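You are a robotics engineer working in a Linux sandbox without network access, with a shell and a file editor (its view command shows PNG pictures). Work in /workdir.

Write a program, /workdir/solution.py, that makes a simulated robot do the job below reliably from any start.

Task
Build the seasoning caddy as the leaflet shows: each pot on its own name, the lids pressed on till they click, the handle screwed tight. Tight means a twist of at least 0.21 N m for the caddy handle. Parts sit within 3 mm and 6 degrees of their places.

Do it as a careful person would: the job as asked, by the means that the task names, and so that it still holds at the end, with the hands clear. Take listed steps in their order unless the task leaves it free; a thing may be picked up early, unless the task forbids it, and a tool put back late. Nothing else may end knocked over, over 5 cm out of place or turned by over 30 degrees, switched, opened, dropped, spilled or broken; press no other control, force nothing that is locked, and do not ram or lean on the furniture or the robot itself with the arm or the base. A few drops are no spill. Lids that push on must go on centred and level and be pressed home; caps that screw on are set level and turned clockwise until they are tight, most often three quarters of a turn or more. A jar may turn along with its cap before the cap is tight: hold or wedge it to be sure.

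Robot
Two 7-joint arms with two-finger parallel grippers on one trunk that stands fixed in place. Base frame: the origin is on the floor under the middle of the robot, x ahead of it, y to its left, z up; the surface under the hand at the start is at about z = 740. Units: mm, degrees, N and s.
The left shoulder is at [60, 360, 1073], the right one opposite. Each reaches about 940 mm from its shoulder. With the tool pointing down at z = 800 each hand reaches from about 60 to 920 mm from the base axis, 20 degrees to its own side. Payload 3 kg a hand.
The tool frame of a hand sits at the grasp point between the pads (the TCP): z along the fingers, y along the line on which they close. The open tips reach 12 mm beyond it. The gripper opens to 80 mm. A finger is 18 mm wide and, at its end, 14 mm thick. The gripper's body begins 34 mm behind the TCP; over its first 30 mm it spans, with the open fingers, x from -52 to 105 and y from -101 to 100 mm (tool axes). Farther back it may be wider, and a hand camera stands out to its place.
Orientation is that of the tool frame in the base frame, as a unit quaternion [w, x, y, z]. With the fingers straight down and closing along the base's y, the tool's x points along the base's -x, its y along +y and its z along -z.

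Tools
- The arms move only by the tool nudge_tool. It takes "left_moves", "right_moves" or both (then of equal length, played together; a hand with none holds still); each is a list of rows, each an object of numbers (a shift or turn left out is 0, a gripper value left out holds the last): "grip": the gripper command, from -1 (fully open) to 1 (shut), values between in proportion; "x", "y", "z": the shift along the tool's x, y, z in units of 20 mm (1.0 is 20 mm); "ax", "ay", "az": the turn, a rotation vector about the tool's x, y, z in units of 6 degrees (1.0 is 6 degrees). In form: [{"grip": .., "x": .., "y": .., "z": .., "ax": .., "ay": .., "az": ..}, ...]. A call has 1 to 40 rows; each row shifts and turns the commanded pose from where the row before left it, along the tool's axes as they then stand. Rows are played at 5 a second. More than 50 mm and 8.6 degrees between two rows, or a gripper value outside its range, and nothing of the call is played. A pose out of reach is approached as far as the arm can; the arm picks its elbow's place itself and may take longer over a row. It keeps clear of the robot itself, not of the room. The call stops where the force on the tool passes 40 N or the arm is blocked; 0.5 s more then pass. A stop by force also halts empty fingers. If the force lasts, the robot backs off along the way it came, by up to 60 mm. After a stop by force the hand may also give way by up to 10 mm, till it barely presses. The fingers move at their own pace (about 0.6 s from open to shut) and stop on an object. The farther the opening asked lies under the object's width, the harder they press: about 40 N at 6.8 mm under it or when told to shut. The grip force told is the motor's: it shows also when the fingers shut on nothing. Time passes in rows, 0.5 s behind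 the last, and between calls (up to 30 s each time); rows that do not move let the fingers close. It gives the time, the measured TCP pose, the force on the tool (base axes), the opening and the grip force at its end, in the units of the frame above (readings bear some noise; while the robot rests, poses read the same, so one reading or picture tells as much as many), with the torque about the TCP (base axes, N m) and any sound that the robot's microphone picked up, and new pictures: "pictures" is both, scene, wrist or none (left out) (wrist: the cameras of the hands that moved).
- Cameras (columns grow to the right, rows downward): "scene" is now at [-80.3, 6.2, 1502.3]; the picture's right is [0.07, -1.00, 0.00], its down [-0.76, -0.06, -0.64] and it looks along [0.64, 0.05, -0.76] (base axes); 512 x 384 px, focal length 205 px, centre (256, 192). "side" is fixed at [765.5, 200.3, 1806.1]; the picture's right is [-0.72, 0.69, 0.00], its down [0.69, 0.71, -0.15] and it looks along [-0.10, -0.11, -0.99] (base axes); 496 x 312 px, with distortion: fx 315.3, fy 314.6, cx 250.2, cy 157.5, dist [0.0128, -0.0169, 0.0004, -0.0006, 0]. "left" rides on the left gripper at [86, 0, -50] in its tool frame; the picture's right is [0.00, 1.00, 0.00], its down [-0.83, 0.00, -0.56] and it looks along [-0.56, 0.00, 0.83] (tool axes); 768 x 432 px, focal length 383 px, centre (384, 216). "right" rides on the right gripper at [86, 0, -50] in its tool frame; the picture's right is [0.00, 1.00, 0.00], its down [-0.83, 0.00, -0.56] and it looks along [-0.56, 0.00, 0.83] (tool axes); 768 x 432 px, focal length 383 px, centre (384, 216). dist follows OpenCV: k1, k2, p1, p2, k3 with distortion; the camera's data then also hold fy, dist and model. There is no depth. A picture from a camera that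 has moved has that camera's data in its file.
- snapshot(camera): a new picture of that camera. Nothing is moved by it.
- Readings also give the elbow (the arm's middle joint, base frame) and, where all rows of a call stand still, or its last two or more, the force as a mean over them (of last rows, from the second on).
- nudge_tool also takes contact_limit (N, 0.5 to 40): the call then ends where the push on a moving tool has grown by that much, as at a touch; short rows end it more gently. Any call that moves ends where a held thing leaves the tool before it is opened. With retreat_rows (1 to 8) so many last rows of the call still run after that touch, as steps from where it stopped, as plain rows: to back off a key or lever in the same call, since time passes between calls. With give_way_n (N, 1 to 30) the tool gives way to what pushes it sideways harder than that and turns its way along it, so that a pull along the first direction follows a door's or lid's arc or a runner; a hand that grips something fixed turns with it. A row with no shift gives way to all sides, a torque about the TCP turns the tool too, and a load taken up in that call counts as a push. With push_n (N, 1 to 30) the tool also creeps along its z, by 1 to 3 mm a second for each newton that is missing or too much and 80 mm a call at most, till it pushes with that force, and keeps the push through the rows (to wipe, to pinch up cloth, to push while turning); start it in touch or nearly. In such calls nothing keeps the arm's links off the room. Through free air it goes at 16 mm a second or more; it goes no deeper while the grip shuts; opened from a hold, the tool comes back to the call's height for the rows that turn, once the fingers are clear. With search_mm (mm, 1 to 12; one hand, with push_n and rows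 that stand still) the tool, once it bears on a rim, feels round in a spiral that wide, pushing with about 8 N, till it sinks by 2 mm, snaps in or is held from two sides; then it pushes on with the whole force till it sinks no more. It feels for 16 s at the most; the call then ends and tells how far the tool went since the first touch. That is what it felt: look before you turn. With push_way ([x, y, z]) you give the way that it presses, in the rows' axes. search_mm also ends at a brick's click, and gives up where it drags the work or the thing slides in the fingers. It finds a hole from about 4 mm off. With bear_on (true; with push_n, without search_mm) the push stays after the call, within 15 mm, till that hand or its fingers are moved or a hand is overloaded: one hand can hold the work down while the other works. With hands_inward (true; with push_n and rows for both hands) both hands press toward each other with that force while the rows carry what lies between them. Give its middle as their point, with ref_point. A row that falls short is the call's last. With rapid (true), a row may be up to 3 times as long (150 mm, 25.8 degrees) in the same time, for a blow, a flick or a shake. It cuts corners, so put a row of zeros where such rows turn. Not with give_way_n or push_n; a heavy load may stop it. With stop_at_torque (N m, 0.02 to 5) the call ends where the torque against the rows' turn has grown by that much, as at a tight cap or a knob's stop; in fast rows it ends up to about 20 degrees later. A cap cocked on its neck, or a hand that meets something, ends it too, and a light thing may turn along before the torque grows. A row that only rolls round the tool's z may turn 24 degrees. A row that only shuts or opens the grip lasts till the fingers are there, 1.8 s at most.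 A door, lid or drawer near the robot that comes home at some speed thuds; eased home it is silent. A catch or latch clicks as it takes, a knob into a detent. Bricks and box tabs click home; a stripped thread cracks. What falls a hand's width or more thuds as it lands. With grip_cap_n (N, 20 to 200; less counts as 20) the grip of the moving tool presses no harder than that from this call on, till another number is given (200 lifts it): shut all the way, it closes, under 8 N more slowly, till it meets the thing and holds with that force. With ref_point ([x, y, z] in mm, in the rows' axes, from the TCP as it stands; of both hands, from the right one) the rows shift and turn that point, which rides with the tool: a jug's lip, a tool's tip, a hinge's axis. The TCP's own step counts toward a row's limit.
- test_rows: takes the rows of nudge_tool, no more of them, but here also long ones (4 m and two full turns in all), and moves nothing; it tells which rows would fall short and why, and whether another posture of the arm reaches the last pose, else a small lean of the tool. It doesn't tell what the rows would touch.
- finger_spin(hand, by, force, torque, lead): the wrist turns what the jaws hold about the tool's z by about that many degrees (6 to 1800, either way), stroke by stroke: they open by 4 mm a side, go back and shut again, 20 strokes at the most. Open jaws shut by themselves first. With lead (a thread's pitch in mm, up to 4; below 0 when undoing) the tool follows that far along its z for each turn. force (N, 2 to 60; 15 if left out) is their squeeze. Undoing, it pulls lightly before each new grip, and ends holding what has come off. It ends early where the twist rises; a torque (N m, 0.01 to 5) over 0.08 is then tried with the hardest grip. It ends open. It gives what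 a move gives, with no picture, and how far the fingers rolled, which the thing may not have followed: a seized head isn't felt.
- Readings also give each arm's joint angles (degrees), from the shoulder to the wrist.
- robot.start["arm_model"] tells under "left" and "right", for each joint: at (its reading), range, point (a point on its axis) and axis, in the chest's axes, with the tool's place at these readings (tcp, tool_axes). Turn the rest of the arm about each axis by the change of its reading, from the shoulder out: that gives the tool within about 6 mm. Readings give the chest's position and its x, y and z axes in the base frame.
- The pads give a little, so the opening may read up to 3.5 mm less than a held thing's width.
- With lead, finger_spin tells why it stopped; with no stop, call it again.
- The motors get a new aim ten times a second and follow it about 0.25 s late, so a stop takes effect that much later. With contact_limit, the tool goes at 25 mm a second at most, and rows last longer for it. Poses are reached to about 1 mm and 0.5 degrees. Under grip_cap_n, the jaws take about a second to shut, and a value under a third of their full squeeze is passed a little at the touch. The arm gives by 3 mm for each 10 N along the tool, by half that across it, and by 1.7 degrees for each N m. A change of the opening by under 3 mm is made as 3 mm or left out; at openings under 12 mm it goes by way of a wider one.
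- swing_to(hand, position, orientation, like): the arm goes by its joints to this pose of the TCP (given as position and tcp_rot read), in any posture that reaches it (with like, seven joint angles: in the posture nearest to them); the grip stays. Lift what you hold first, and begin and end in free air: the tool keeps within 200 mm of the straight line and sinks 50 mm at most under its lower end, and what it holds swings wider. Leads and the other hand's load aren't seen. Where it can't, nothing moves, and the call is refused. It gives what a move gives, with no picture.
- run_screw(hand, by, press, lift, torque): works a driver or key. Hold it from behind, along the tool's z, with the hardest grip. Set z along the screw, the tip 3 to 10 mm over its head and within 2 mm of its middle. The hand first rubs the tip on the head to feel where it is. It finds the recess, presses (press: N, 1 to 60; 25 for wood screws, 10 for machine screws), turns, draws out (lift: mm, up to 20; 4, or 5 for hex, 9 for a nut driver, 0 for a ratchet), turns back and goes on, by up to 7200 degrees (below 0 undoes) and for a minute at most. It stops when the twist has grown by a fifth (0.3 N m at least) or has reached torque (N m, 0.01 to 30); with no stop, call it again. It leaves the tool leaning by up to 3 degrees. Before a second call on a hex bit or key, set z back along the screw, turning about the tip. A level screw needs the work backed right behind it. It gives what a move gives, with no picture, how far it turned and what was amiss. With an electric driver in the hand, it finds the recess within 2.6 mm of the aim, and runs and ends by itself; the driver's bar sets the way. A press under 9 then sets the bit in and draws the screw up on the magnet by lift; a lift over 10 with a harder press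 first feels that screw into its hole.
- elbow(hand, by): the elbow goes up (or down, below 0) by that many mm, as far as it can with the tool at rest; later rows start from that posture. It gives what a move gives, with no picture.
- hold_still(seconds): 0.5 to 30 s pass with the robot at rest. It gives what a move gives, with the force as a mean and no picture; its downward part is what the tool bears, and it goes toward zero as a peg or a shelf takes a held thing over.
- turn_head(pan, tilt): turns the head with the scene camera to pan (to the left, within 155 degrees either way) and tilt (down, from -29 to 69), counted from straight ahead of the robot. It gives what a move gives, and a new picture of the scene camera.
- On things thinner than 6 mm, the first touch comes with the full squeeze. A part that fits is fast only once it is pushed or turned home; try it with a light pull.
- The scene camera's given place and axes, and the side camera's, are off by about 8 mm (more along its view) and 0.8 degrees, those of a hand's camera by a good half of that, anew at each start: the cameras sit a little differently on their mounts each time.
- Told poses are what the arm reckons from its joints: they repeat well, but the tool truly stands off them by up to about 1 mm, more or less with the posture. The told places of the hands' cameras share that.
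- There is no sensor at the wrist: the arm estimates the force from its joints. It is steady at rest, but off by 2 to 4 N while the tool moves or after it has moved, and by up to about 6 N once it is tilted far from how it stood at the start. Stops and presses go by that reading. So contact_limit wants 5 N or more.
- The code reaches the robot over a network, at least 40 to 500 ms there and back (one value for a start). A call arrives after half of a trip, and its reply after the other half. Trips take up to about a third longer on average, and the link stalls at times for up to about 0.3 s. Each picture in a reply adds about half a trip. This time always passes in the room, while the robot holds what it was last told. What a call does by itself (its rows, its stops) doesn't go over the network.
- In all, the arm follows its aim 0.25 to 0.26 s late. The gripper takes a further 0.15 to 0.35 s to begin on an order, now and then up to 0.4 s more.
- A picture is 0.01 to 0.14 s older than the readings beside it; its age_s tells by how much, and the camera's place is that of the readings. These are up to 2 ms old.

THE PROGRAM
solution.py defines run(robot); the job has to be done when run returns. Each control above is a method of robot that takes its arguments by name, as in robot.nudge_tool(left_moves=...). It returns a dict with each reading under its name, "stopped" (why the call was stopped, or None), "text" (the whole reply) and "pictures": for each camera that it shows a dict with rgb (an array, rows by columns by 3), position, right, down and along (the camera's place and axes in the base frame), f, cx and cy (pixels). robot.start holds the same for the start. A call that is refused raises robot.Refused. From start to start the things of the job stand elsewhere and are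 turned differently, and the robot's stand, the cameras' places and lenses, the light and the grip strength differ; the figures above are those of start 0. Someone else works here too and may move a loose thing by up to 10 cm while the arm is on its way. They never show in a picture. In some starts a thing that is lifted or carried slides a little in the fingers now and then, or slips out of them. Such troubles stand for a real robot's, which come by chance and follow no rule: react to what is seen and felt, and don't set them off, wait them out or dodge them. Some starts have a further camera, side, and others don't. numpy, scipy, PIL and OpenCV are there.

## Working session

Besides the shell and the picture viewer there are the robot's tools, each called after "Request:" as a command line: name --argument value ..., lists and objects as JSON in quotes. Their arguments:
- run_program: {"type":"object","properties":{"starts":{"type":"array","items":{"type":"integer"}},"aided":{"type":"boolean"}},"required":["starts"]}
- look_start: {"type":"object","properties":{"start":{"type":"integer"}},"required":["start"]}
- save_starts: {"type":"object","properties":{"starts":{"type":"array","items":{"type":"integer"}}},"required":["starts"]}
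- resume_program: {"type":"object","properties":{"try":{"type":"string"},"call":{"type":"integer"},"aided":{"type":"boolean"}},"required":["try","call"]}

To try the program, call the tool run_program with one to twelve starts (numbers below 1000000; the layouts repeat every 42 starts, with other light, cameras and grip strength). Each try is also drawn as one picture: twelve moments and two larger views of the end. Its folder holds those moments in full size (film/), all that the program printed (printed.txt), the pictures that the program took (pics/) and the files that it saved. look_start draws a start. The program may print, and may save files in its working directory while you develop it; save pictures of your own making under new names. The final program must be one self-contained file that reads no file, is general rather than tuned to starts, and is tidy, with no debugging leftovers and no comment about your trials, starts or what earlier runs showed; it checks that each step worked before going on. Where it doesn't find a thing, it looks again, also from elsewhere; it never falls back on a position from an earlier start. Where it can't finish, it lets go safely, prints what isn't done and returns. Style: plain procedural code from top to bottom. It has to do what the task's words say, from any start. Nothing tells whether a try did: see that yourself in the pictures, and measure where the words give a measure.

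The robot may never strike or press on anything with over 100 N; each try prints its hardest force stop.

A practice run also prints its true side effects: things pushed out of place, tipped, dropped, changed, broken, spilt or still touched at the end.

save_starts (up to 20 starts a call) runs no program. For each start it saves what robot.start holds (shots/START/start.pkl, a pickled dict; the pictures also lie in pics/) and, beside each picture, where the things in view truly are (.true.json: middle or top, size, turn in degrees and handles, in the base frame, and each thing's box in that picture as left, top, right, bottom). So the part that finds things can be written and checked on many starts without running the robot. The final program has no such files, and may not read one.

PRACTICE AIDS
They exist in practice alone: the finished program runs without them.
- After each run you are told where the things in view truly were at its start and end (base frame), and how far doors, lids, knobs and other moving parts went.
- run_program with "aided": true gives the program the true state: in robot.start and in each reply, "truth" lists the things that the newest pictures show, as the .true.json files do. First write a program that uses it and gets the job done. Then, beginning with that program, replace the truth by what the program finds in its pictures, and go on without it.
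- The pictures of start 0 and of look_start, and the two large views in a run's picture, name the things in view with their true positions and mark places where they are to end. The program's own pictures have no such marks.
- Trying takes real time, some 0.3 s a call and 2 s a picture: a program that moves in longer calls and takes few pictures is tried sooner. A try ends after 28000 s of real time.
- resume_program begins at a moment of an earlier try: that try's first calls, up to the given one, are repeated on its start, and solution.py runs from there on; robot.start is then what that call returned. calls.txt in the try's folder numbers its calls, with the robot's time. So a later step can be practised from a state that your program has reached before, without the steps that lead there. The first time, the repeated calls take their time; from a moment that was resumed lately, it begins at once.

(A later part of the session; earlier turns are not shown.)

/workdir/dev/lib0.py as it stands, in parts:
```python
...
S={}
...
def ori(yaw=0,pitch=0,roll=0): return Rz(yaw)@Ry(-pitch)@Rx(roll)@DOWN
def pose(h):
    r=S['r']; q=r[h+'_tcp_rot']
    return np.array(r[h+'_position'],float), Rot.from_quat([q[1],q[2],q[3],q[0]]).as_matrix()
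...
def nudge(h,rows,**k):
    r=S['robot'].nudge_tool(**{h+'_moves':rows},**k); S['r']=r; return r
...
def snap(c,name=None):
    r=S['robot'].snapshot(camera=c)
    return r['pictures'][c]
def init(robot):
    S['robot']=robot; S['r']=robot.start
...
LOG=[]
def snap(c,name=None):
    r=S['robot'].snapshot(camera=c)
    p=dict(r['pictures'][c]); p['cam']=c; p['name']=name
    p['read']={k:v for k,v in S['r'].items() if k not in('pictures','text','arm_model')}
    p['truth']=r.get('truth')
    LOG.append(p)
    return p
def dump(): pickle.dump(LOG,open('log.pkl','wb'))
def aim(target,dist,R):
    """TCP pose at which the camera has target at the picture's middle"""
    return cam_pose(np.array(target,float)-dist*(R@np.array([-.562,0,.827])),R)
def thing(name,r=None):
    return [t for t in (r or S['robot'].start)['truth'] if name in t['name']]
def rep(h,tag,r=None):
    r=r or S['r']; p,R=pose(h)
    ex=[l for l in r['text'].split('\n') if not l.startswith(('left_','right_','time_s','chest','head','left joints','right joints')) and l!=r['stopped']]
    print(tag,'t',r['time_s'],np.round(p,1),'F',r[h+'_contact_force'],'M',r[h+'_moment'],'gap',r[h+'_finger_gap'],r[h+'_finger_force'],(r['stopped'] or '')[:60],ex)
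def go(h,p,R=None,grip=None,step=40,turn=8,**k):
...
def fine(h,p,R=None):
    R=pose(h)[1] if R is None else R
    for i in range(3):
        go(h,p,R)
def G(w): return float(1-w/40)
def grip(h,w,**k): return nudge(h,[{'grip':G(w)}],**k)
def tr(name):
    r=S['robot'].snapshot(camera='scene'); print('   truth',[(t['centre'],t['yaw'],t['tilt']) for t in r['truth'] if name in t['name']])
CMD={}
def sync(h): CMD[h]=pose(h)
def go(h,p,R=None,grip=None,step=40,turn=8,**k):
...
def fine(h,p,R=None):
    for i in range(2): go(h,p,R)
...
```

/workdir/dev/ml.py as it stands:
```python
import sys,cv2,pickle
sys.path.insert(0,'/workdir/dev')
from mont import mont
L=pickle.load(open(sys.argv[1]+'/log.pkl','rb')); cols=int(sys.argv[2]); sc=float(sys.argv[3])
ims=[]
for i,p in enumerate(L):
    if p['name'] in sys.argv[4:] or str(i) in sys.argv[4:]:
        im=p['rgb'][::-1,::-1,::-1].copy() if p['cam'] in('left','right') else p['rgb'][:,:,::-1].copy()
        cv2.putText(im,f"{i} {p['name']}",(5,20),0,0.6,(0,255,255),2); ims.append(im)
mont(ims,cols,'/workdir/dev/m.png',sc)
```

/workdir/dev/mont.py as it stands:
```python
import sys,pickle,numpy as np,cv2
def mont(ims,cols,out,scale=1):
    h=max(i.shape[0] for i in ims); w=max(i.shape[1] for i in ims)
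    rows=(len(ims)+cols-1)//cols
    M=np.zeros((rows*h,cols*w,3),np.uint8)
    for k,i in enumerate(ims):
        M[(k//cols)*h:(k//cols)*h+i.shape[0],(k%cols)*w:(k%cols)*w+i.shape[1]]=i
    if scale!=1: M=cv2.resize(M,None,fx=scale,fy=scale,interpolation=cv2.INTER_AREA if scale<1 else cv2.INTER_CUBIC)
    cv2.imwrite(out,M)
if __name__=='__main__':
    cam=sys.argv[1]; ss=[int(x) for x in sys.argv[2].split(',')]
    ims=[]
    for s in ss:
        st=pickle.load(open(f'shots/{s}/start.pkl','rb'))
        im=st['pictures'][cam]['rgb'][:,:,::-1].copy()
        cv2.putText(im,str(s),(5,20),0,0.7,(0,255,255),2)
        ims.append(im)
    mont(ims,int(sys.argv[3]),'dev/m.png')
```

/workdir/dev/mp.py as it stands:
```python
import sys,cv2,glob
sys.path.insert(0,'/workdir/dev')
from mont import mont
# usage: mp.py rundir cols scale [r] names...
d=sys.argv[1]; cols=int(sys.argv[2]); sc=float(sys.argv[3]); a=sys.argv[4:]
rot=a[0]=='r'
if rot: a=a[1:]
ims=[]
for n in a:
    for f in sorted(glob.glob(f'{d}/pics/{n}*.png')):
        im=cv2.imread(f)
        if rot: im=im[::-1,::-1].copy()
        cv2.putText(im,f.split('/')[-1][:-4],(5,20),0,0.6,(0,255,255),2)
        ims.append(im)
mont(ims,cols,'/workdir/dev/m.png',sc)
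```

Request:
resume_program --try "008_start36" --call 83 --aided true

```text
start 36: the program ran to its end; ended at 131 s after 26 calls; force stops 0; side effects: none; picture: runs/009_start36/film.png
truly, at the start (base frame, mm): caddy base middle [531.0, 8.0, 766.0], turned -114.0 degrees; caddy well plate middle [630.0, -220.0, 755.0], turned -90.0 degrees; chilli seasoning pot middle [655.0, 378.0, 775.0], turned -68.0 degrees; sugar seasoning pot middle [874.0, 308.0, 775.0], turned -37.0 degrees; peanut seasoning pot middle [722.0, 239.0, 775.0], turned -94.0 degrees; herb seasoning pot middle [483.0, 195.0, 775.0], turned 58.0 degrees; seasoning pot lid middle [748.0, -21.0, 754.0], turned 124.0 degrees; seasoning pot lid middle [615.0, 226.0, 754.0], turned 59.0 degrees; seasoning pot lid middle [757.0, -368.0, 754.0], turned 162.0 degrees; seasoning pot lid middle [777.0, -229.0, 754.0], turned 40.0 degrees; caddy handle middle [543.0, -374.0, 754.0], turned 23.0 degrees; wooden plate rest middle [630.0, -220.0, 747.0], turned -90.0 degrees; wooden peg stand middle [620.0, -355.0, 751.0], turned -90.0 degrees
truly, at the end (base frame, mm): caddy base middle [532.0, 6.0, 766.0], turned -114.0 degrees; caddy well plate middle [532.0, 5.0, 777.0], turned -114.0 degrees; chilli seasoning pot middle [655.0, 378.0, 775.0], turned -68.0 degrees; sugar seasoning pot middle [874.0, 308.0, 775.0], turned -37.0 degrees; peanut seasoning pot middle [722.0, 239.0, 775.0], turned -94.0 degrees; herb seasoning pot middle [554.0, -50.0, 782.0], turned 74.0 degrees; seasoning pot lid middle [748.0, -21.0, 754.0], turned 124.0 degrees; seasoning pot lid middle [554.0, -50.0, 824.0], turned 60.0 degrees; seasoning pot lid middle [757.0, -368.0, 754.0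], turned 162.0 degrees; seasoning pot lid middle [777.0, -229.0, 754.0], turned 40.0 degrees; caddy handle middle [543.0, -374.0, 754.0], turned 23.0 degrees; wooden plate rest middle [630.0, -220.0, 747.0], turned -90.0 degrees; wooden peg stand middle [620.0, -355.0, 751.0], turned -90.0 degrees; caddy leaflet middle [941.0, 19.0, 873.0], turned -90.0 degrees
103.8 [553.8 -50.  836.3] F [0.4, -0.2, 2.3] M [-0.19, 0.33, 0.11] gap 14.9 30.9 stopped in row 7 (left hand): the force on the tool changed  []
   truth [([748.0, -21.0, 754.0], 124.0, 0), ([553.0, -50.0, 825.0], 60.0, 0), ([757.0, -368.0, 754.0], 162.0, 0), ([777.0, -229.0, 754.0], 40.0, 0)]
push 6 t 106.6 [554.  -50.1 836.2] F [-0.3, 0.4, 5.6] M [-0.17, 0.35, 0.11] gap 14.9 30.8  []
push 10 t 108.9 [554.3 -50.5 836.3] F [-1.0, 1.0, 9.4] M [-0.15, 0.39, 0.1] gap 14.9 30.9  []
push 15 t 111.2 [554.7 -50.5 836.1] F [-0.9, 1.1, 14.5] M [-0.2, 0.35, 0.12] gap 14.9 31.4  []
push 20 t 113.5 [555.2 -50.8 836. ] F [-1.9, 2.0, 19.6] M [-0.19, 0.39, 0.12] gap 14.9 31.3  []
push 25 t 115.7 [555.1 -50.7 834.9] F [-1.9, 3.4, 23.7] M [-0.14, 0.33, 0.13] gap 14.9 31.1  ['heard: snap']
push 30 t 118.0 [555.4 -51.1 834.8] F [-3.9, 5.4, 29.7] M [-0.11, 0.36, 0.15] gap 14.9 31.0  []
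dict_keys(['stopped', 'text', 'time_s', 'left_position', 'left_tcp_rot', 'left_contact_force', 'left_mean force', 'left_moment', 'left_finger_gap', 'left_finger_force', 'left_joint angles', 'left_elbow', 'right_position', 'right_tcp_rot', 'right_contact_force', 'right_mean force', 'right_moment', 'right_finger_gap', 'right_finger_force', 'right_joint angles', 'right_elbow', "left joints allow a turn about the tool's z of", 'chest position', 'chest axes', 'head pan, tilt', 'truth', 'pictures'])
   truth [([748.0, -21.0, 754.0], 124.0, 0), ([555.0, -51.0, 824.0], 60.0, 0), ([757.0, -368.0, 754.0], 162.0, 0), ([777.0, -229.0, 754.0], 40.0, 0)]
still t 120.2 [555.5 -51.  834.8] F [-3.7, 5.0, 29.5] M [-0.08, 0.37, 0.14] gap 14.9 30.8  []
up2 t 121.1 [555.4 -50.9 834.8] F [-2.2, 3.6, 26.4] M [-0.06, 0.36, 0.11] gap 14.9 30.8  []
up2 t 122.0 [555.4 -50.9 834.8] F [-1.1, 2.6, 22.0] M [-0.09, 0.3, 0.13] gap 14.9 31.3  []
up2 t 122.9 [555.4 -50.9 834.8] F [0.2, 1.4, 18.0] M [-0.12, 0.26, 0.13] gap 14.9 30.7  []
up2 t 123.8 [555.4 -50.8 834.8] F [1.6, 0.2, 13.9] M [-0.16, 0.2, 0.13] gap 14.9 31.4  []
up2 t 124.7 [555.2 -50.8 834.9] F [2.7, -0.8, 10.0] M [-0.2, 0.18, 0.12] gap 14.9 30.8  []
up2 t 125.5 [554.7 -50.3 834.9] F [2.7, -1.3, 6.8] M [-0.18, 0.16, 0.09] gap 14.9 30.8  []
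up2 t 126.4 [554.3 -49.8 834.9] F [1.8, -1.1, 3.8] M [-0.28, 0.08, 0.07] gap 14.9 31.2  []
up2 t 127.5 [554.1 -49.5 835.1] F [1.0, 0.0, -0.8] M [-0.23, 0.23, 0.03] gap 14.9 31.4  []
   truth [([748.0, -21.0, 754.0], 124.0, 0), ([554.0, -50.0, 824.0], 60.0, 0), ([757.0, -368.0, 754.0], 162.0, 0), ([777.0, -229.0, 754.0], 40.0, 0)]
```

```bash
cd /workdir; d=$(ls -d runs/* | tail -1); cut -c1-250 $d/printed.txt | head -9;  python3 dev/ml.py $d 3 0.8 a
```

```text
over t 101.7 [553.8 -49.7 846.8] F [0.9, 0.4, -0.4] M [-0.35, 0.36, -0.04] gap 14.9 31.2  []
down t 103.8 [553.8 -50.  836.3] F [0.4, -0.2, 2.3] M [-0.19, 0.33, 0.11] gap 14.9 30.9 stopped in row 7 (left hand): the force on the tool changed  []
   truth [([748.0, -21.0, 754.0], 124.0, 0), ([553.0, -50.0, 825.0], 60.0, 0), ([757.0, -368.0, 754.0], 162.0, 0), ([777.0, -229.0, 754.0], 40.0, 0)]
push 6 t 106.6 [554.  -50.1 836.2] F [-0.3, 0.4, 5.6] M [-0.17, 0.35, 0.11] gap 14.9 30.8  []
push 10 t 108.9 [554.3 -50.5 836.3] F [-1.0, 1.0, 9.4] M [-0.15, 0.39, 0.1] gap 14.9 30.9  []
push 15 t 111.2 [554.7 -50.5 836.1] F [-0.9, 1.1, 14.5] M [-0.2, 0.35, 0.12] gap 14.9 31.4  []
push 20 t 113.5 [555.2 -50.8 836. ] F [-1.9, 2.0, 19.6] M [-0.19, 0.39, 0.12] gap 14.9 31.3  []
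push 25 t 115.7 [555.1 -50.7 834.9] F [-1.9, 3.4, 23.7] M [-0.14, 0.33, 0.13] gap 14.9 31.1  ['heard: snap']
push 30 t 118.0 [555.4 -51.1 834.8] F [-3.9, 5.4, 29.7] M [-0.11, 0.36, 0.15] gap 14.9 31.0  []
```

View /workdir/dev/m.png

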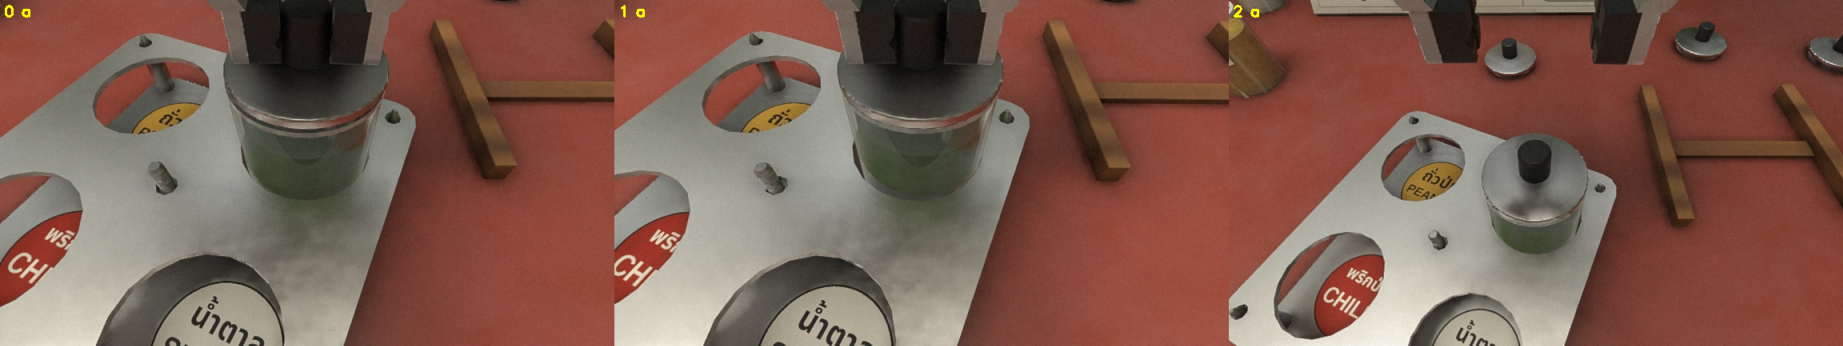

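```bash
cd /workdir; tail -2 runs/009_start36/calls.txt; cat dev/lib0.py > solution.py; cat >> solution.py <<'E'
def run(robot):
    init(robot)
    go('left',[450,450,1050],ori())
    h='right'; sync(h)
    c,C=CMD[h]
    for tgt,R in (([900,-300,800],ori()),([600,-200,850],ori(0,70))):
        d=C.T@(np.array(tgt)-c)/20; a=Rot.from_matrix(C.T@R).as_rotvec(degrees=True)/6
        r=robot.test_rows(right_moves=[dict(x=d[0],y=d[1],z=d[2],ax=a[0],ay=a[1],az=a[2])]); print({k:v for k,v in r.items() if k not in('truth','text')})
    K=np.array([522.5,-335.7,757]); R=ori(118,-32)
    go(h,K-100*R[:,2],R,grip=G(55)); print(S['r']['right_joint angles']); snap(h,'a')
    go(h,K,R,step=8,contact_limit=6); rep(h,'down'); grip(h,0); rep(h,'grip'); snap(h,'a')
    go(h,K+[0,0,130],R,step=20); tr('handle')
    R=ori(90,56); P=np.array([470,-250,740+102.])
    go(h,P+[0,0,30],R,step=20); print(S['r']['right_joint angles']); tr('handle'); snap(h,'a')
    go(h,P+[0,0,-10],R,step=3,contact_limit=5); rep(h,'down'); tr('handle')
    grip(h,60); tr('handle')
    go(h,pose(h)[0]-50*R[:,2],R,step=20); tr('handle'); snap(h,'a')
    go(h,P+[0,-40,80],R); R=ori(0); go(h,P+[0,0,60],R); snap(h,'a')
    t=thing('handle',robot.snapshot(camera='scene'))[0]['centre']; P[:2]=t[:2]
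    fine(h,P+[0,0,30],R); go(h,P+[0,0,2],R,step=10); grip(h,0); rep(h,'grip'); snap(h,'a')
    go(h,P+[0,0,70],R,step=20); R=ori(66)
    B=np.array([531.8,5.6,779+104.]); go(h,B+[0,0,30],R,step=25); fine(h,B+[0,0,20],R); snap(h,'a'); tr('handle')
    go(h,B-[0,0,5],R,step=2,contact_limit=6); rep(h,'down'); snap(h,'a'); tr('handle'); tr('base')
    dump()
E
```

```text
108 130.1 s snapshot
109 130.3 s snapshot
```

Request:
resume_program --try "009_start36" --call 109 --aided true

```text
start 36: the program ran to its end; ended at 179 s after 39 calls; force stops 0; side effects: caddy handle is still touched; picture: runs/010_start36/film.png
truly, at the start (base frame, mm): caddy base middle [531.0, 8.0, 766.0], turned -114.0 degrees; caddy well plate middle [630.0, -220.0, 755.0], turned -90.0 degrees; chilli seasoning pot middle [655.0, 378.0, 775.0], turned -68.0 degrees; sugar seasoning pot middle [874.0, 308.0, 775.0], turned -37.0 degrees; peanut seasoning pot middle [722.0, 239.0, 775.0], turned -94.0 degrees; herb seasoning pot middle [483.0, 195.0, 775.0], turned 58.0 degrees; seasoning pot lid middle [748.0, -21.0, 754.0], turned 124.0 degrees; seasoning pot lid middle [615.0, 226.0, 754.0], turned 59.0 degrees; seasoning pot lid middle [757.0, -368.0, 754.0], turned 162.0 degrees; seasoning pot lid middle [777.0, -229.0, 754.0], turned 40.0 degrees; caddy handle middle [543.0, -374.0, 754.0], turned 23.0 degrees; wooden plate rest middle [630.0, -220.0, 747.0], turned -90.0 degrees; wooden peg stand middle [620.0, -355.0, 751.0], turned -90.0 degrees
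truly, at the end (base frame, mm): caddy base middle [532.0, 6.0, 766.0], turned -114.0 degrees; caddy well plate middle [533.0, 6.0, 777.0], turned -114.0 degrees; chilli seasoning pot middle [655.0, 378.0, 775.0], turned -68.0 degrees; sugar seasoning pot middle [874.0, 308.0, 775.0], turned -37.0 degrees; peanut seasoning pot middle [722.0, 239.0, 775.0], turned -94.0 degrees; herb seasoning pot middle [556.0, -50.0, 782.0], turned 55.0 degrees; seasoning pot lid middle [748.0, -21.0, 754.0], turned 124.0 degrees; seasoning pot lid middle [556.0, -50.0, 824.0], turned 41.0 degrees; seasoning pot lid middle [757.0, -368.0, 754.0], turned 162.0 degrees; seasoning pot lid middle [777.0, -229.0, 754.0], turned 40.0 degrees; caddy handle middle [532.0, 4.0, 851.0], turned 3.0 degrees; wooden plate rest middle [630.0, -220.0, 747.0], turned -90.0 degrees; wooden peg stand middle [620.0, -355.0, 751.0], turned -90.0 degrees; caddy leaflet middle [941.0, 19.0, 873.0], turned -90.0 degrees
{'stopped': None, 'right hand would fall short': 'row 1 (row 1: the arm is stretched; short by 41.0 mm and 0.0 degrees; no clear posture reaches the last pose from here)', 'pictures': {}}
{'stopped': None, 'right hand would fall short': 'row 1 (row 1: joint 2, 5 at its end (1 is at the shoulder); short by 15.0 mm and 5.0 degrees; another posture of the arm reaches the last pose)', 'pictures': {}}
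[18.8, 10.4, -4.4, 146.0, -65.7, 33.4, -44.4]
down t 144.0 [ 522.6 -335.8  756.9] F [-0.2, 0.8, 1.0] M [0.24, 0.11, -0.12] gap 55.4 0.0  []
grip t 145.8 [ 522.6 -336.   756.9] F [0.3, 0.8, 0.9] M [0.23, 0.14, -0.19] gap 31.1 30.5  []
   truth [([543.0, -373.0, 884.0], 23.0, 87)]
[-1.4, 10.0, -1.2, 145.8, 72.5, 60.2, -151.9]
   truth [([470.0, -248.0, 830.0], -63.0, 1)]
down t 155.4 [ 470.5 -249.   841.3] F [-1.6, -2.4, 0.1] M [0.04, 0.23, 0.02] gap 31.1 31.3 stopped in row 13 (right hand): the force on the tool change []
   truth [([471.0, -248.0, 799.0], -63.0, 0)]
   truth [([471.0, -248.0, 799.0], -63.0, 0)]
   truth [([471.0, -248.0, 798.0], -63.0, 0)]
grip t 168.7 [ 471.2 -247.5  844. ] F [-0.6, -0.1, 1.4] M [0.27, -0.11, 0.08] gap 30.8 31.3  []
   truth [([531.0, 4.0, 858.0], 3.0, 2)]
down t 177.6 [532.1   5.1 896. ] F [0.6, 0.1, 2.2] M [0.24, 0.04, -0.07] gap 30.8 31.1 stopped in row 7 (right hand): the force on the tool changed []
   truth [([532.0, 4.0, 851.0], 3.0, 2)]
   truth [([532.0, 6.0, 766.0], -114.0, 0)]
```

```bash
cd /workdir; d=$(ls -d runs/* | tail -1); cut -c1-900 $d/printed.txt | head -4; tail -3 $d/calls.txt;  python3 dev/ml.py $d 4 0.6 a
```

```text
{'stopped': None, 'right hand would fall short': 'row 1 (row 1: the arm is stretched; short by 41.0 mm and 0.0 degrees; no clear posture reaches the last pose from here)', 'pictures': {}}
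{'stopped': None, 'right hand would fall short': 'row 1 (row 1: joint 2, 5 at its end (1 is at the shoulder); short by 15.0 mm and 5.0 degrees; another posture of the arm reaches the last pose)', 'pictures': {}}
[18.8, 10.4, -4.4, 146.0, -65.7, 33.4, -44.4]
down t 144.0 [ 522.6 -335.8  756.9] F [-0.2, 0.8, 1.0] M [0.24, 0.11, -0.12] gap 55.4 0.0  []
146 177.8 s snapshot
147 178.1 s snapshot
148 178.4 s snapshot
```

View /workdir/dev/m.png

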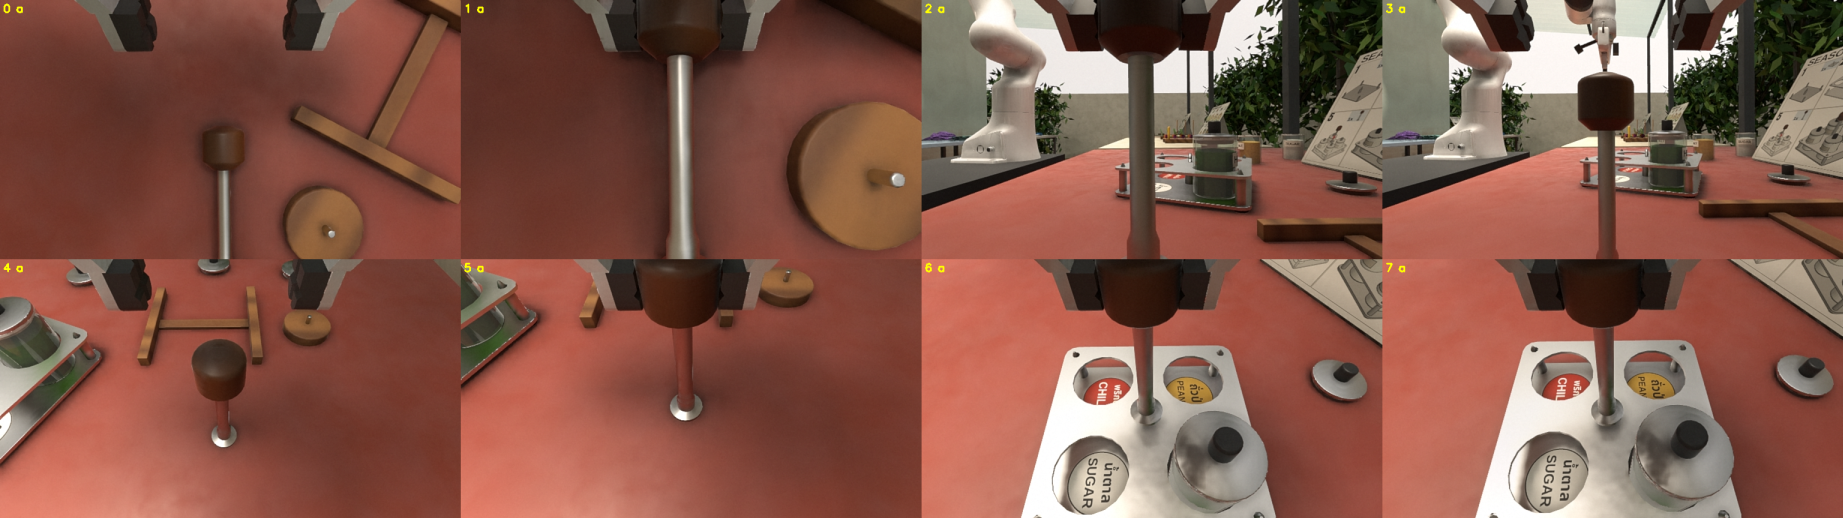

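```bash
cd /workdir; cat dev/lib0.py > solution.py; cat >> solution.py <<'E'
def run(robot):
    init(robot)
    h='right'
    nudge(h,[{'z':-.4}]); sync(h); R=ori(66,1.8)
    B=np.array([532.0,5.7,779+104.]); fine(h,B+[0,0,18],R); tr('handle'); snap(h,'a')
    go(h,B-[0,0,5],R,step=2,contact_limit=5); rep(h,'down'); tr('handle'); tr('base'); snap(h,'a')
    nudge(h,[{}]*5,push_n=8,search_mm=4); rep(h,'search'); tr('handle'); tr('base'); snap(h,'a')
    grip(h,44); rep(h,'open'); tr('handle'); snap(h,'a'); sync(h)
    go(h,pose(h)[0]+[0,0,10],ori(66)); sync(h); fine(h,B+[0,0,6],ori(66))
    for i in range(4):
        r=robot.finger_spin(hand=h,by=720,force=15,torque=.3,lead=1.0); S['r']=r; rep(h,'spin'); tr('handle'); tr('base'); tr('herb')
    snap(h,'a')
    dump()
E
```

```text
(no output)
```

Request:
resume_program --try "010_start36" --call 148 --aided true

```text
start 36: the program ran to its end; ended at 366 s after 36 calls; force stops 0; side effects: none; picture: runs/011_start36/film.png
truly, at the start (base frame, mm): caddy base middle [531.0, 8.0, 766.0], turned -114.0 degrees; caddy well plate middle [630.0, -220.0, 755.0], turned -90.0 degrees; chilli seasoning pot middle [655.0, 378.0, 775.0], turned -68.0 degrees; sugar seasoning pot middle [874.0, 308.0, 775.0], turned -37.0 degrees; peanut seasoning pot middle [722.0, 239.0, 775.0], turned -94.0 degrees; herb seasoning pot middle [483.0, 195.0, 775.0], turned 58.0 degrees; seasoning pot lid middle [748.0, -21.0, 754.0], turned 124.0 degrees; seasoning pot lid middle [615.0, 226.0, 754.0], turned 59.0 degrees; seasoning pot lid middle [757.0, -368.0, 754.0], turned 162.0 degrees; seasoning pot lid middle [777.0, -229.0, 754.0], turned 40.0 degrees; caddy handle middle [543.0, -374.0, 754.0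], turned 23.0 degrees; wooden plate rest middle [630.0, -220.0, 747.0], turned -90.0 degrees; wooden peg stand middle [620.0, -355.0, 751.0], turned -90.0 degrees
truly, at the end (base frame, mm): caddy base middle [528.0, 7.0, 766.0], turned -111.0 degrees; caddy well plate middle [529.0, 7.0, 777.0], turned -111.0 degrees; chilli seasoning pot middle [655.0, 378.0, 775.0], turned -68.0 degrees; sugar seasoning pot middle [874.0, 308.0, 775.0], turned -37.0 degrees; peanut seasoning pot middle [722.0, 239.0, 775.0], turned -94.0 degrees; herb seasoning pot middle [554.0, -48.0, 782.0], turned 57.0 degrees; seasoning pot lid middle [748.0, -21.0, 754.0], turned 124.0 degrees; seasoning pot lid middle [554.0, -48.0, 824.0], turned 43.0 degrees; seasoning pot lid middle [757.0, -368.0, 754.0], turned 162.0 degrees; seasoning pot lid middle [777.0, -229.0, 754.0], turned 40.0 degrees; caddy handle middle [528.0, 7.0, 837.0], turned 1.0 degrees; wooden plate rest middle [630.0, -220.0, 747.0], turned -90.0 degrees; wooden peg stand middle [620.0, -355.0, 751.0], turned -90.0 degrees; caddy leaflet middle [941.0, 19.0, 873.0], turned -90.0 degrees
   truth [([532.0, 6.0, 855.0], 3.0, 1)]
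down t 184.2 [532.1   5.5 886.9] F [0.0, 0.3, 1.4] M [0.15, -0.13, -0.19] gap 30.8 31.1 stopped in row 9 (right hand): the force on the tool changed []
   truth [([532.0, 6.0, 841.0], 3.0, 0)]
   truth [([532.0, 6.0, 766.0], -114.0, 0)]
search t 197.5 [528.    6.9 886.8] F [-1.1, -1.5, -0.7] M [0.31, -0.06, -0.02] gap 30.8 31.0 stopped in row 5 (right hand): it sank and bears again, or i ['the right tool went since the first touch: [-4.2, 1.2, -0.1]']
   truth [([528.0, 7.0, 841.0], 3.0, 0)]
   truth [([528.0, 7.0, 766.0], -111.0, 0)]
open t 199.4 [528.    7.  886.9] F [-0.6, -0.5, -0.4] M [0.23, -0.03, -0.02] gap 44.0 0.0  []
   truth [([528.0, 7.0, 841.0], 3.0, 0)]
spin t 257.0 [528.1   6.7 886. ] F [0.0, 0.0, -0.2] M [0.25, -0.13, -0.15] gap 48.1 0.1  ['fingers rolled: 720.0', 'strokes: 6']
   truth [([528.0, 7.0, 839.0], 2.0, 0)]
   truth [([528.0, 7.0, 766.0], -111.0, 0)]
   truth [([554.0, -48.0, 782.0], 57.0, 0)]
spin t 311.4 [528.1   6.8 885.2] F [-0.1, -0.1, -0.2] M [0.06, 0.07, -0.03] gap 48.1 0.0  ['fingers rolled: 720.0', 'strokes: 6']
   truth [([528.0, 7.0, 837.0], 3.0, 0)]
   truth [([528.0, 7.0, 766.0], -111.0, 0)]
   truth [([554.0, -48.0, 782.0], 57.0, 0)]
spin t 326.6 [528.    6.7 885.9] F [0.6, -1.2, 0.3] M [0.41, 0.03, -0.05] gap 48.1 0.0 the twist at the wrist rose to the torque asked for ['fingers rolled: 22.0', 'strokes: 2', 'stopped: the twist at the wrist rose to the torque asked for']
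   truth [([528.0, 7.0, 837.0], -1.0, 0)]
   truth [([528.0, 7.0, 766.0], -111.0, 0)]
   truth [([554.0, -48.0, 782.0], 57.0, 0)]
spin t 364.8 [527.7   6.4 887.5] F [-0.6, -0.7, -0.9] M [0.37, -0.24, -0.02] gap 47.8 0.1 the twist at the wrist rose to the torque asked for ['fingers rolled: 151.0', 'strokes: 5', 'stopped: the twist at the wrist rose to the torque asked for']
   truth [([528.0, 7.0, 837.0], 1.0, 0)]
   truth [([528.0, 7.0, 766.0], -111.0, 0)]
   truth [([554.0, -48.0, 782.0], 57.0, 0)]
```

```bash
cd /workdir; d=$(ls -d runs/* | tail -1); cut -c1-700 $d/printed.txt | head -16;  python3 dev/ml.py $d 3 0.8 a
```

```text
   truth [([532.0, 6.0, 855.0], 3.0, 1)]
down t 184.2 [532.1   5.5 886.9] F [0.0, 0.3, 1.4] M [0.15, -0.13, -0.19] gap 30.8 31.1 stopped in row 9 (right hand): the force on the tool changed []
   truth [([532.0, 6.0, 841.0], 3.0, 0)]
   truth [([532.0, 6.0, 766.0], -114.0, 0)]
search t 197.5 [528.    6.9 886.8] F [-1.1, -1.5, -0.7] M [0.31, -0.06, -0.02] gap 30.8 31.0 stopped in row 5 (right hand): it sank and bears again, or i ['the right tool went since the first touch: [-4.2, 1.2, -0.1]']
   truth [([528.0, 7.0, 841.0], 3.0, 0)]
   truth [([528.0, 7.0, 766.0], -111.0, 0)]
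open t 199.4 [528.    7.  886.9] F [-0.6, -0.5, -0.4] M [0.23, -0.03, -0.02] gap 44.0 0.0  []
   truth [([528.0, 7.0, 841.0], 3.0, 0)]
spin t 257.0 [528.1   6.7 886. ] F [0.0, 0.0, -0.2] M [0.25, -0.13, -0.15] gap 48.1 0.1  ['fingers rolled: 720.0', 'strokes: 6']
   truth [([528.0, 7.0, 839.0], 2.0, 0)]
   truth [([528.0, 7.0, 766.0], -111.0, 0)]
   truth [([554.0, -48.0, 782.0], 57.0, 0)]
spin t 311.4 [528.1   6.8 885.2] F [-0.1, -0.1, -0.2] M [0.06, 0.07, -0.03] gap 48.1 0.0  ['fingers rolled: 720.0', 'strokes: 6']
   truth [([528.0, 7.0, 837.0], 3.0, 0)]
   truth [([528.0, 7.0, 766.0], -111.0, 0)]
```

```bash
cd /workdir; grep -n "finger_spin" runs/011_start36/calls.txt; cat dev/lib0.py > solution.py; cat >> solution.py <<'E'
def run(robot):
    init(robot)
    h='right'; sync(h)
    def st(tag):
        r=robot.snapshot(camera='scene')
        print(tag,'Mz',S['r']['right_moment'][2],'yaw',round(np.degrees(np.arctan2(*pose(h)[1][1::-1,1])),1),[t['yaw'] for t in r['truth'] if t['name'] in('caddy handle','caddy base')],S['r'].get('heard'),S['r']['stopped'])
    for i in range(3):
        nudge(h,[{'az':-1}]); st('free ccw')
    for i in range(3):
        nudge(h,[{'az':.5}]); st('free cw')
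    grip(h,0); st('grip')
    for i in range(14):
        nudge(h,[{'az':.25 if i<9 else .8}]); st('cw')
    grip(h,44); st('open')
E
```

```text
168:168 257.0 s finger_spin
172:172 311.4 s finger_spin
176:176 326.6 s finger_spin
180:180 364.8 s finger_spin
```

Request:
resume_program --try "011_start36" --call 172 --aided true

```text
start 36: the program ran to its end; ended at 339 s after 44 calls; force stops 0; side effects: none; picture: runs/012_start36/film.png
truly, at the start (base frame, mm): caddy base middle [531.0, 8.0, 766.0], turned -114.0 degrees; caddy well plate middle [630.0, -220.0, 755.0], turned -90.0 degrees; chilli seasoning pot middle [655.0, 378.0, 775.0], turned -68.0 degrees; sugar seasoning pot middle [874.0, 308.0, 775.0], turned -37.0 degrees; peanut seasoning pot middle [722.0, 239.0, 775.0], turned -94.0 degrees; herb seasoning pot middle [483.0, 195.0, 775.0], turned 58.0 degrees; seasoning pot lid middle [748.0, -21.0, 754.0], turned 124.0 degrees; seasoning pot lid middle [615.0, 226.0, 754.0], turned 59.0 degrees; seasoning pot lid middle [757.0, -368.0, 754.0], turned 162.0 degrees; seasoning pot lid middle [777.0, -229.0, 754.0], turned 40.0 degrees; caddy handle middle [543.0, -374.0, 754.0], turned 23.0 degrees; wooden plate rest middle [630.0, -220.0, 747.0], turned -90.0 degrees; wooden peg stand middle [620.0, -355.0, 751.0], turned -90.0 degrees
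truly, at the end (base frame, mm): caddy base middle [528.0, 8.0, 766.0], turned -112.0 degrees; caddy well plate middle [529.0, 8.0, 777.0], turned -112.0 degrees; chilli seasoning pot middle [655.0, 378.0, 775.0], turned -68.0 degrees; sugar seasoning pot middle [874.0, 308.0, 775.0], turned -37.0 degrees; peanut seasoning pot middle [722.0, 239.0, 775.0], turned -94.0 degrees; herb seasoning pot middle [553.0, -47.0, 782.0], turned 56.0 degrees; seasoning pot lid middle [748.0, -21.0, 754.0], turned 124.0 degrees; seasoning pot lid middle [553.0, -47.0, 824.0], turned 43.0 degrees; seasoning pot lid middle [757.0, -368.0, 754.0], turned 162.0 degrees; seasoning pot lid middle [777.0, -229.0, 754.0], turned 40.0 degrees; caddy handle middle [528.0, 8.0, 837.0], turned -7.0 degrees; wooden plate rest middle [630.0, -220.0, 747.0], turned -90.0 degrees; wooden peg stand middle [620.0, -355.0, 751.0], turned -90.0 degrees; caddy leaflet middle [941.0, 19.0, 873.0], turned -90.0 degrees
free ccw Mz -0.05 yaw 161.0 [-111.0, 3.0] None None
free ccw Mz -0.03 yaw 167.0 [-111.0, 3.0] None None
free ccw Mz -0.12 yaw 173.4 [-111.0, 3.0] None None
free cw Mz -0.18 yaw 170.3 [-111.0, 3.0] None None
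free cw Mz -0.06 yaw 167.1 [-111.0, 3.0] None None
free cw Mz -0.07 yaw 164.4 [-111.0, 3.0] None None
grip Mz -0.29 yaw 164.0 [-111.0, 3.0] None None
cw Mz -0.03 yaw 163.2 [-111.0, 2.0] None None
cw Mz 0.15 yaw 161.6 [-111.0, 1.0] None None
cw Mz 0.11 yaw 160.3 [-111.0, -1.0] None None
cw Mz 0.21 yaw 158.8 [-111.0, -1.0] None None
cw Mz 0.09 yaw 157.2 [-111.0, -1.0] None None
cw Mz 0.25 yaw 155.8 [-111.0, -1.0] None None
cw Mz 0.15 yaw 154.3 [-111.0, -1.0] None None
cw Mz 0.3 yaw 152.8 [-111.0, -1.0] None None
cw Mz 0.18 yaw 151.4 [-111.0, -2.0] None None
cw Mz 0.35 yaw 146.6 [-112.0, -6.0] None None
cw Mz 0.11 yaw 141.8 [-112.0, -6.0] None None
cw Mz 0.11 yaw 137.1 [-112.0, -6.0] None None
cw Mz -0.05 yaw 132.1 [-112.0, -6.0] None None
cw Mz 0.06 yaw 127.2 [-112.0, -7.0] None None
open Mz -0.28 yaw 127.1 [-112.0, -7.0] None None
```

```bash
cd /workdir; cat dev/lib0.py > solution.py; cat >> solution.py <<'E'
def run(robot):
    init(robot)
    h='right'; sync(h)
    def st(tag):
        r=robot.snapshot(camera='scene')
        print(tag,'Mz',S['r']['right_moment'][2],'yaw',round(np.degrees(np.arctan2(*pose(h)[1][1::-1,1])),1),[t['yaw'] for t in r['truth'] if t['name'] in('caddy handle','caddy base')],S['r'].get('heard'),(S['r']['stopped'] or '')[:17])
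    def back(): 
        grip(h,46); y=np.degrees(np.arctan2(*pose(h)[1][1::-1,1])); n=max(1,int(abs(y-150)/20)+1); nudge(h,[{'az':float((y-150)/n/6)}]*n)
    for t in (.1,.15,.2,.25):
        nudge(h,[{'az':.5}]*15,stop_at_torque=t); st(f'free {t}'); back()
    for t in (.15,.2,.25,.3,.35,.4,.45,.5,.6,.8):
        grip(h,0); nudge(h,[{'az':.5}]*15,stop_at_torque=t); st(f'grip {t}'); back()
    for dz in (-6,-4,14):
        nudge(h,[{'z':-dz/20}]); 
        for t in (.4,.6):
            grip(h,0); nudge(h,[{'az':.5}]*15,stop_at_torque=t); st(f'dz {dz} {t}'); back()
E
```

```text
(no output)
```

Request:
resume_program --try "011_start36" --call 172 --aided true

```text
start 36: the program ran to its end; ended at 444 s after 99 calls; force stops 0; side effects: none; picture: runs/013_start36/film.png
truly, at the start (base frame, mm): caddy base middle [531.0, 8.0, 766.0], turned -114.0 degrees; caddy well plate middle [630.0, -220.0, 755.0], turned -90.0 degrees; chilli seasoning pot middle [655.0, 378.0, 775.0], turned -68.0 degrees; sugar seasoning pot middle [874.0, 308.0, 775.0], turned -37.0 degrees; peanut seasoning pot middle [722.0, 239.0, 775.0], turned -94.0 degrees; herb seasoning pot middle [483.0, 195.0, 775.0], turned 58.0 degrees; seasoning pot lid middle [748.0, -21.0, 754.0], turned 124.0 degrees; seasoning pot lid middle [615.0, 226.0, 754.0], turned 59.0 degrees; seasoning pot lid middle [757.0, -368.0, 754.0], turned 162.0 degrees; seasoning pot lid middle [777.0, -229.0, 754.0], turned 40.0 degrees; caddy handle middle [543.0, -374.0, 754.0], turned 23.0 degrees; wooden plate rest middle [630.0, -220.0, 747.0], turned -90.0 degrees; wooden peg stand middle [620.0, -355.0, 751.0], turned -90.0 degrees
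truly, at the end (base frame, mm): caddy base middle [528.0, 7.0, 766.0], turned -111.0 degrees; caddy well plate middle [528.0, 7.0, 777.0], turned -111.0 degrees; chilli seasoning pot middle [655.0, 378.0, 775.0], turned -68.0 degrees; sugar seasoning pot middle [874.0, 308.0, 775.0], turned -37.0 degrees; peanut seasoning pot middle [722.0, 239.0, 775.0], turned -94.0 degrees; herb seasoning pot middle [553.0, -48.0, 782.0], turned 57.0 degrees; seasoning pot lid middle [748.0, -21.0, 754.0], turned 124.0 degrees; seasoning pot lid middle [553.0, -48.0, 824.0], turned 43.0 degrees; seasoning pot lid middle [757.0, -368.0, 754.0], turned 162.0 degrees; seasoning pot lid middle [777.0, -229.0, 754.0], turned 40.0 degrees; caddy handle middle [528.0, 7.0, 837.0], turned -8.0 degrees; wooden plate rest middle [630.0, -220.0, 747.0], turned -90.0 degrees; wooden peg stand middle [620.0, -355.0, 751.0], turned -90.0 degrees; caddy leaflet middle [941.0, 19.0, 873.0], turned -90.0 degrees
free 0.1 Mz -0.05 yaw 110.1 [-111.0, 3.0] None 
free 0.15 Mz -0.09 yaw 105.1 [-111.0, 3.0] None 
free 0.2 Mz -0.14 yaw 104.8 [-111.0, 3.0] None 
free 0.25 Mz 0.07 yaw 104.8 [-111.0, 3.0] None 
grip 0.15 Mz -0.02 yaw 149.0 [-111.0, 1.0] None stopped in row 2 
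grip 0.2 Mz -0.48 yaw 149.3 [-111.0, 0.0] None stopped in row 2 
grip 0.25 Mz -0.16 yaw 149.2 [-111.0, -3.0] None stopped in row 2 
grip 0.3 Mz -0.21 yaw 146.3 [-111.0, -6.0] None stopped in row 3 
grip 0.35 Mz -0.37 yaw 143.5 [-111.0, -7.0] None stopped in row 3 
grip 0.4 Mz -0.06 yaw 145.0 [-111.0, -7.0] None stopped in row 3 
grip 0.45 Mz -0.01 yaw 140.8 [-111.0, -7.0] None stopped in row 4 
grip 0.5 Mz -0.45 yaw 143.0 [-111.0, -7.0] None stopped in row 3 
grip 0.6 Mz 0.23 yaw 106.0 [-111.0, -8.0] None stopped in row 15
grip 0.8 Mz 0.25 yaw 105.9 [-111.0, -8.0] None 
dz -6 0.4 Mz -0.28 yaw 142.0 [-111.0, -9.0] None stopped in row 4 
dz -6 0.6 Mz 0.31 yaw 105.6 [-111.0, -9.0] None 
dz -4 0.4 Mz -0.26 yaw 148.7 [-111.0, -7.0] None stopped in row 2 
dz -4 0.6 Mz -0.22 yaw 143.7 [-111.0, -8.0] None stopped in row 3 
dz 14 0.4 Mz -0.27 yaw 140.8 [-111.0, -8.0] None stopped in row 5 
dz 14 0.6 Mz -0.1 yaw 140.4 [-111.0, -8.0] None stopped in row 4
```

```bash
cd /workdir
cat dev/lib0.py > solution.py; cat >> solution.py <<'E'
SH={'left':np.array([60,360.]),'right':np.array([60,-360.])}
def look(h,p,R,name):
    go(h,p,R,step=45); nudge(h,[{}]); snap(h,name)
def run(robot):
    init(robot)
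    T={t['name']+str(t['centre']):t for t in robot.start['truth']}
    for h,s in(('left',1),('right',-1)):
        go(h,[430,s*400,1075],ori())
    for h,s in(('left',1),('right',-1)):
        for x,y in((430,350),(640,350),(520,90)):
            look(h,[x,s*y,1075],ori(0,-10),'survey')
        b=np.array(thing('base')[0]['centre'][:2]); d=b-SH[h]; az=np.degrees(np.arctan2(d[1],d[0])); n=np.linalg.norm(d)
        p=SH[h]+d*min(1,730/n)
        for y in(-80,0,80): look(h,[*p,905],ori(az+y),'cal')
        p=SH[h]+d*min(n-110,680)/n
        look(h,[*p,930],ori(az),'cal')
        for p in LOG:
            for t in p['truth']: T[t['name']+str(t['centre'])]=t
        for t in list(T.values()):
            c=np.array(t['centre']); d=c[:2]-SH[h]; n=np.linalg.norm(d); az=np.degrees(np.arctan2(d[1],d[0]))
            if (c[1]>0)==(s>0) and any(k in t['name'] for k in('pot','well','handle')):
                R=ori(az,max(0,(n-770)/3)); look(h,aim(c,230 if 'well' in t['name'] else 200,R)+[0,0,15],R,t['name'])
        go(h,[430,s*400,1075],ori())
    dump()
E
```

```text
(no output)
```

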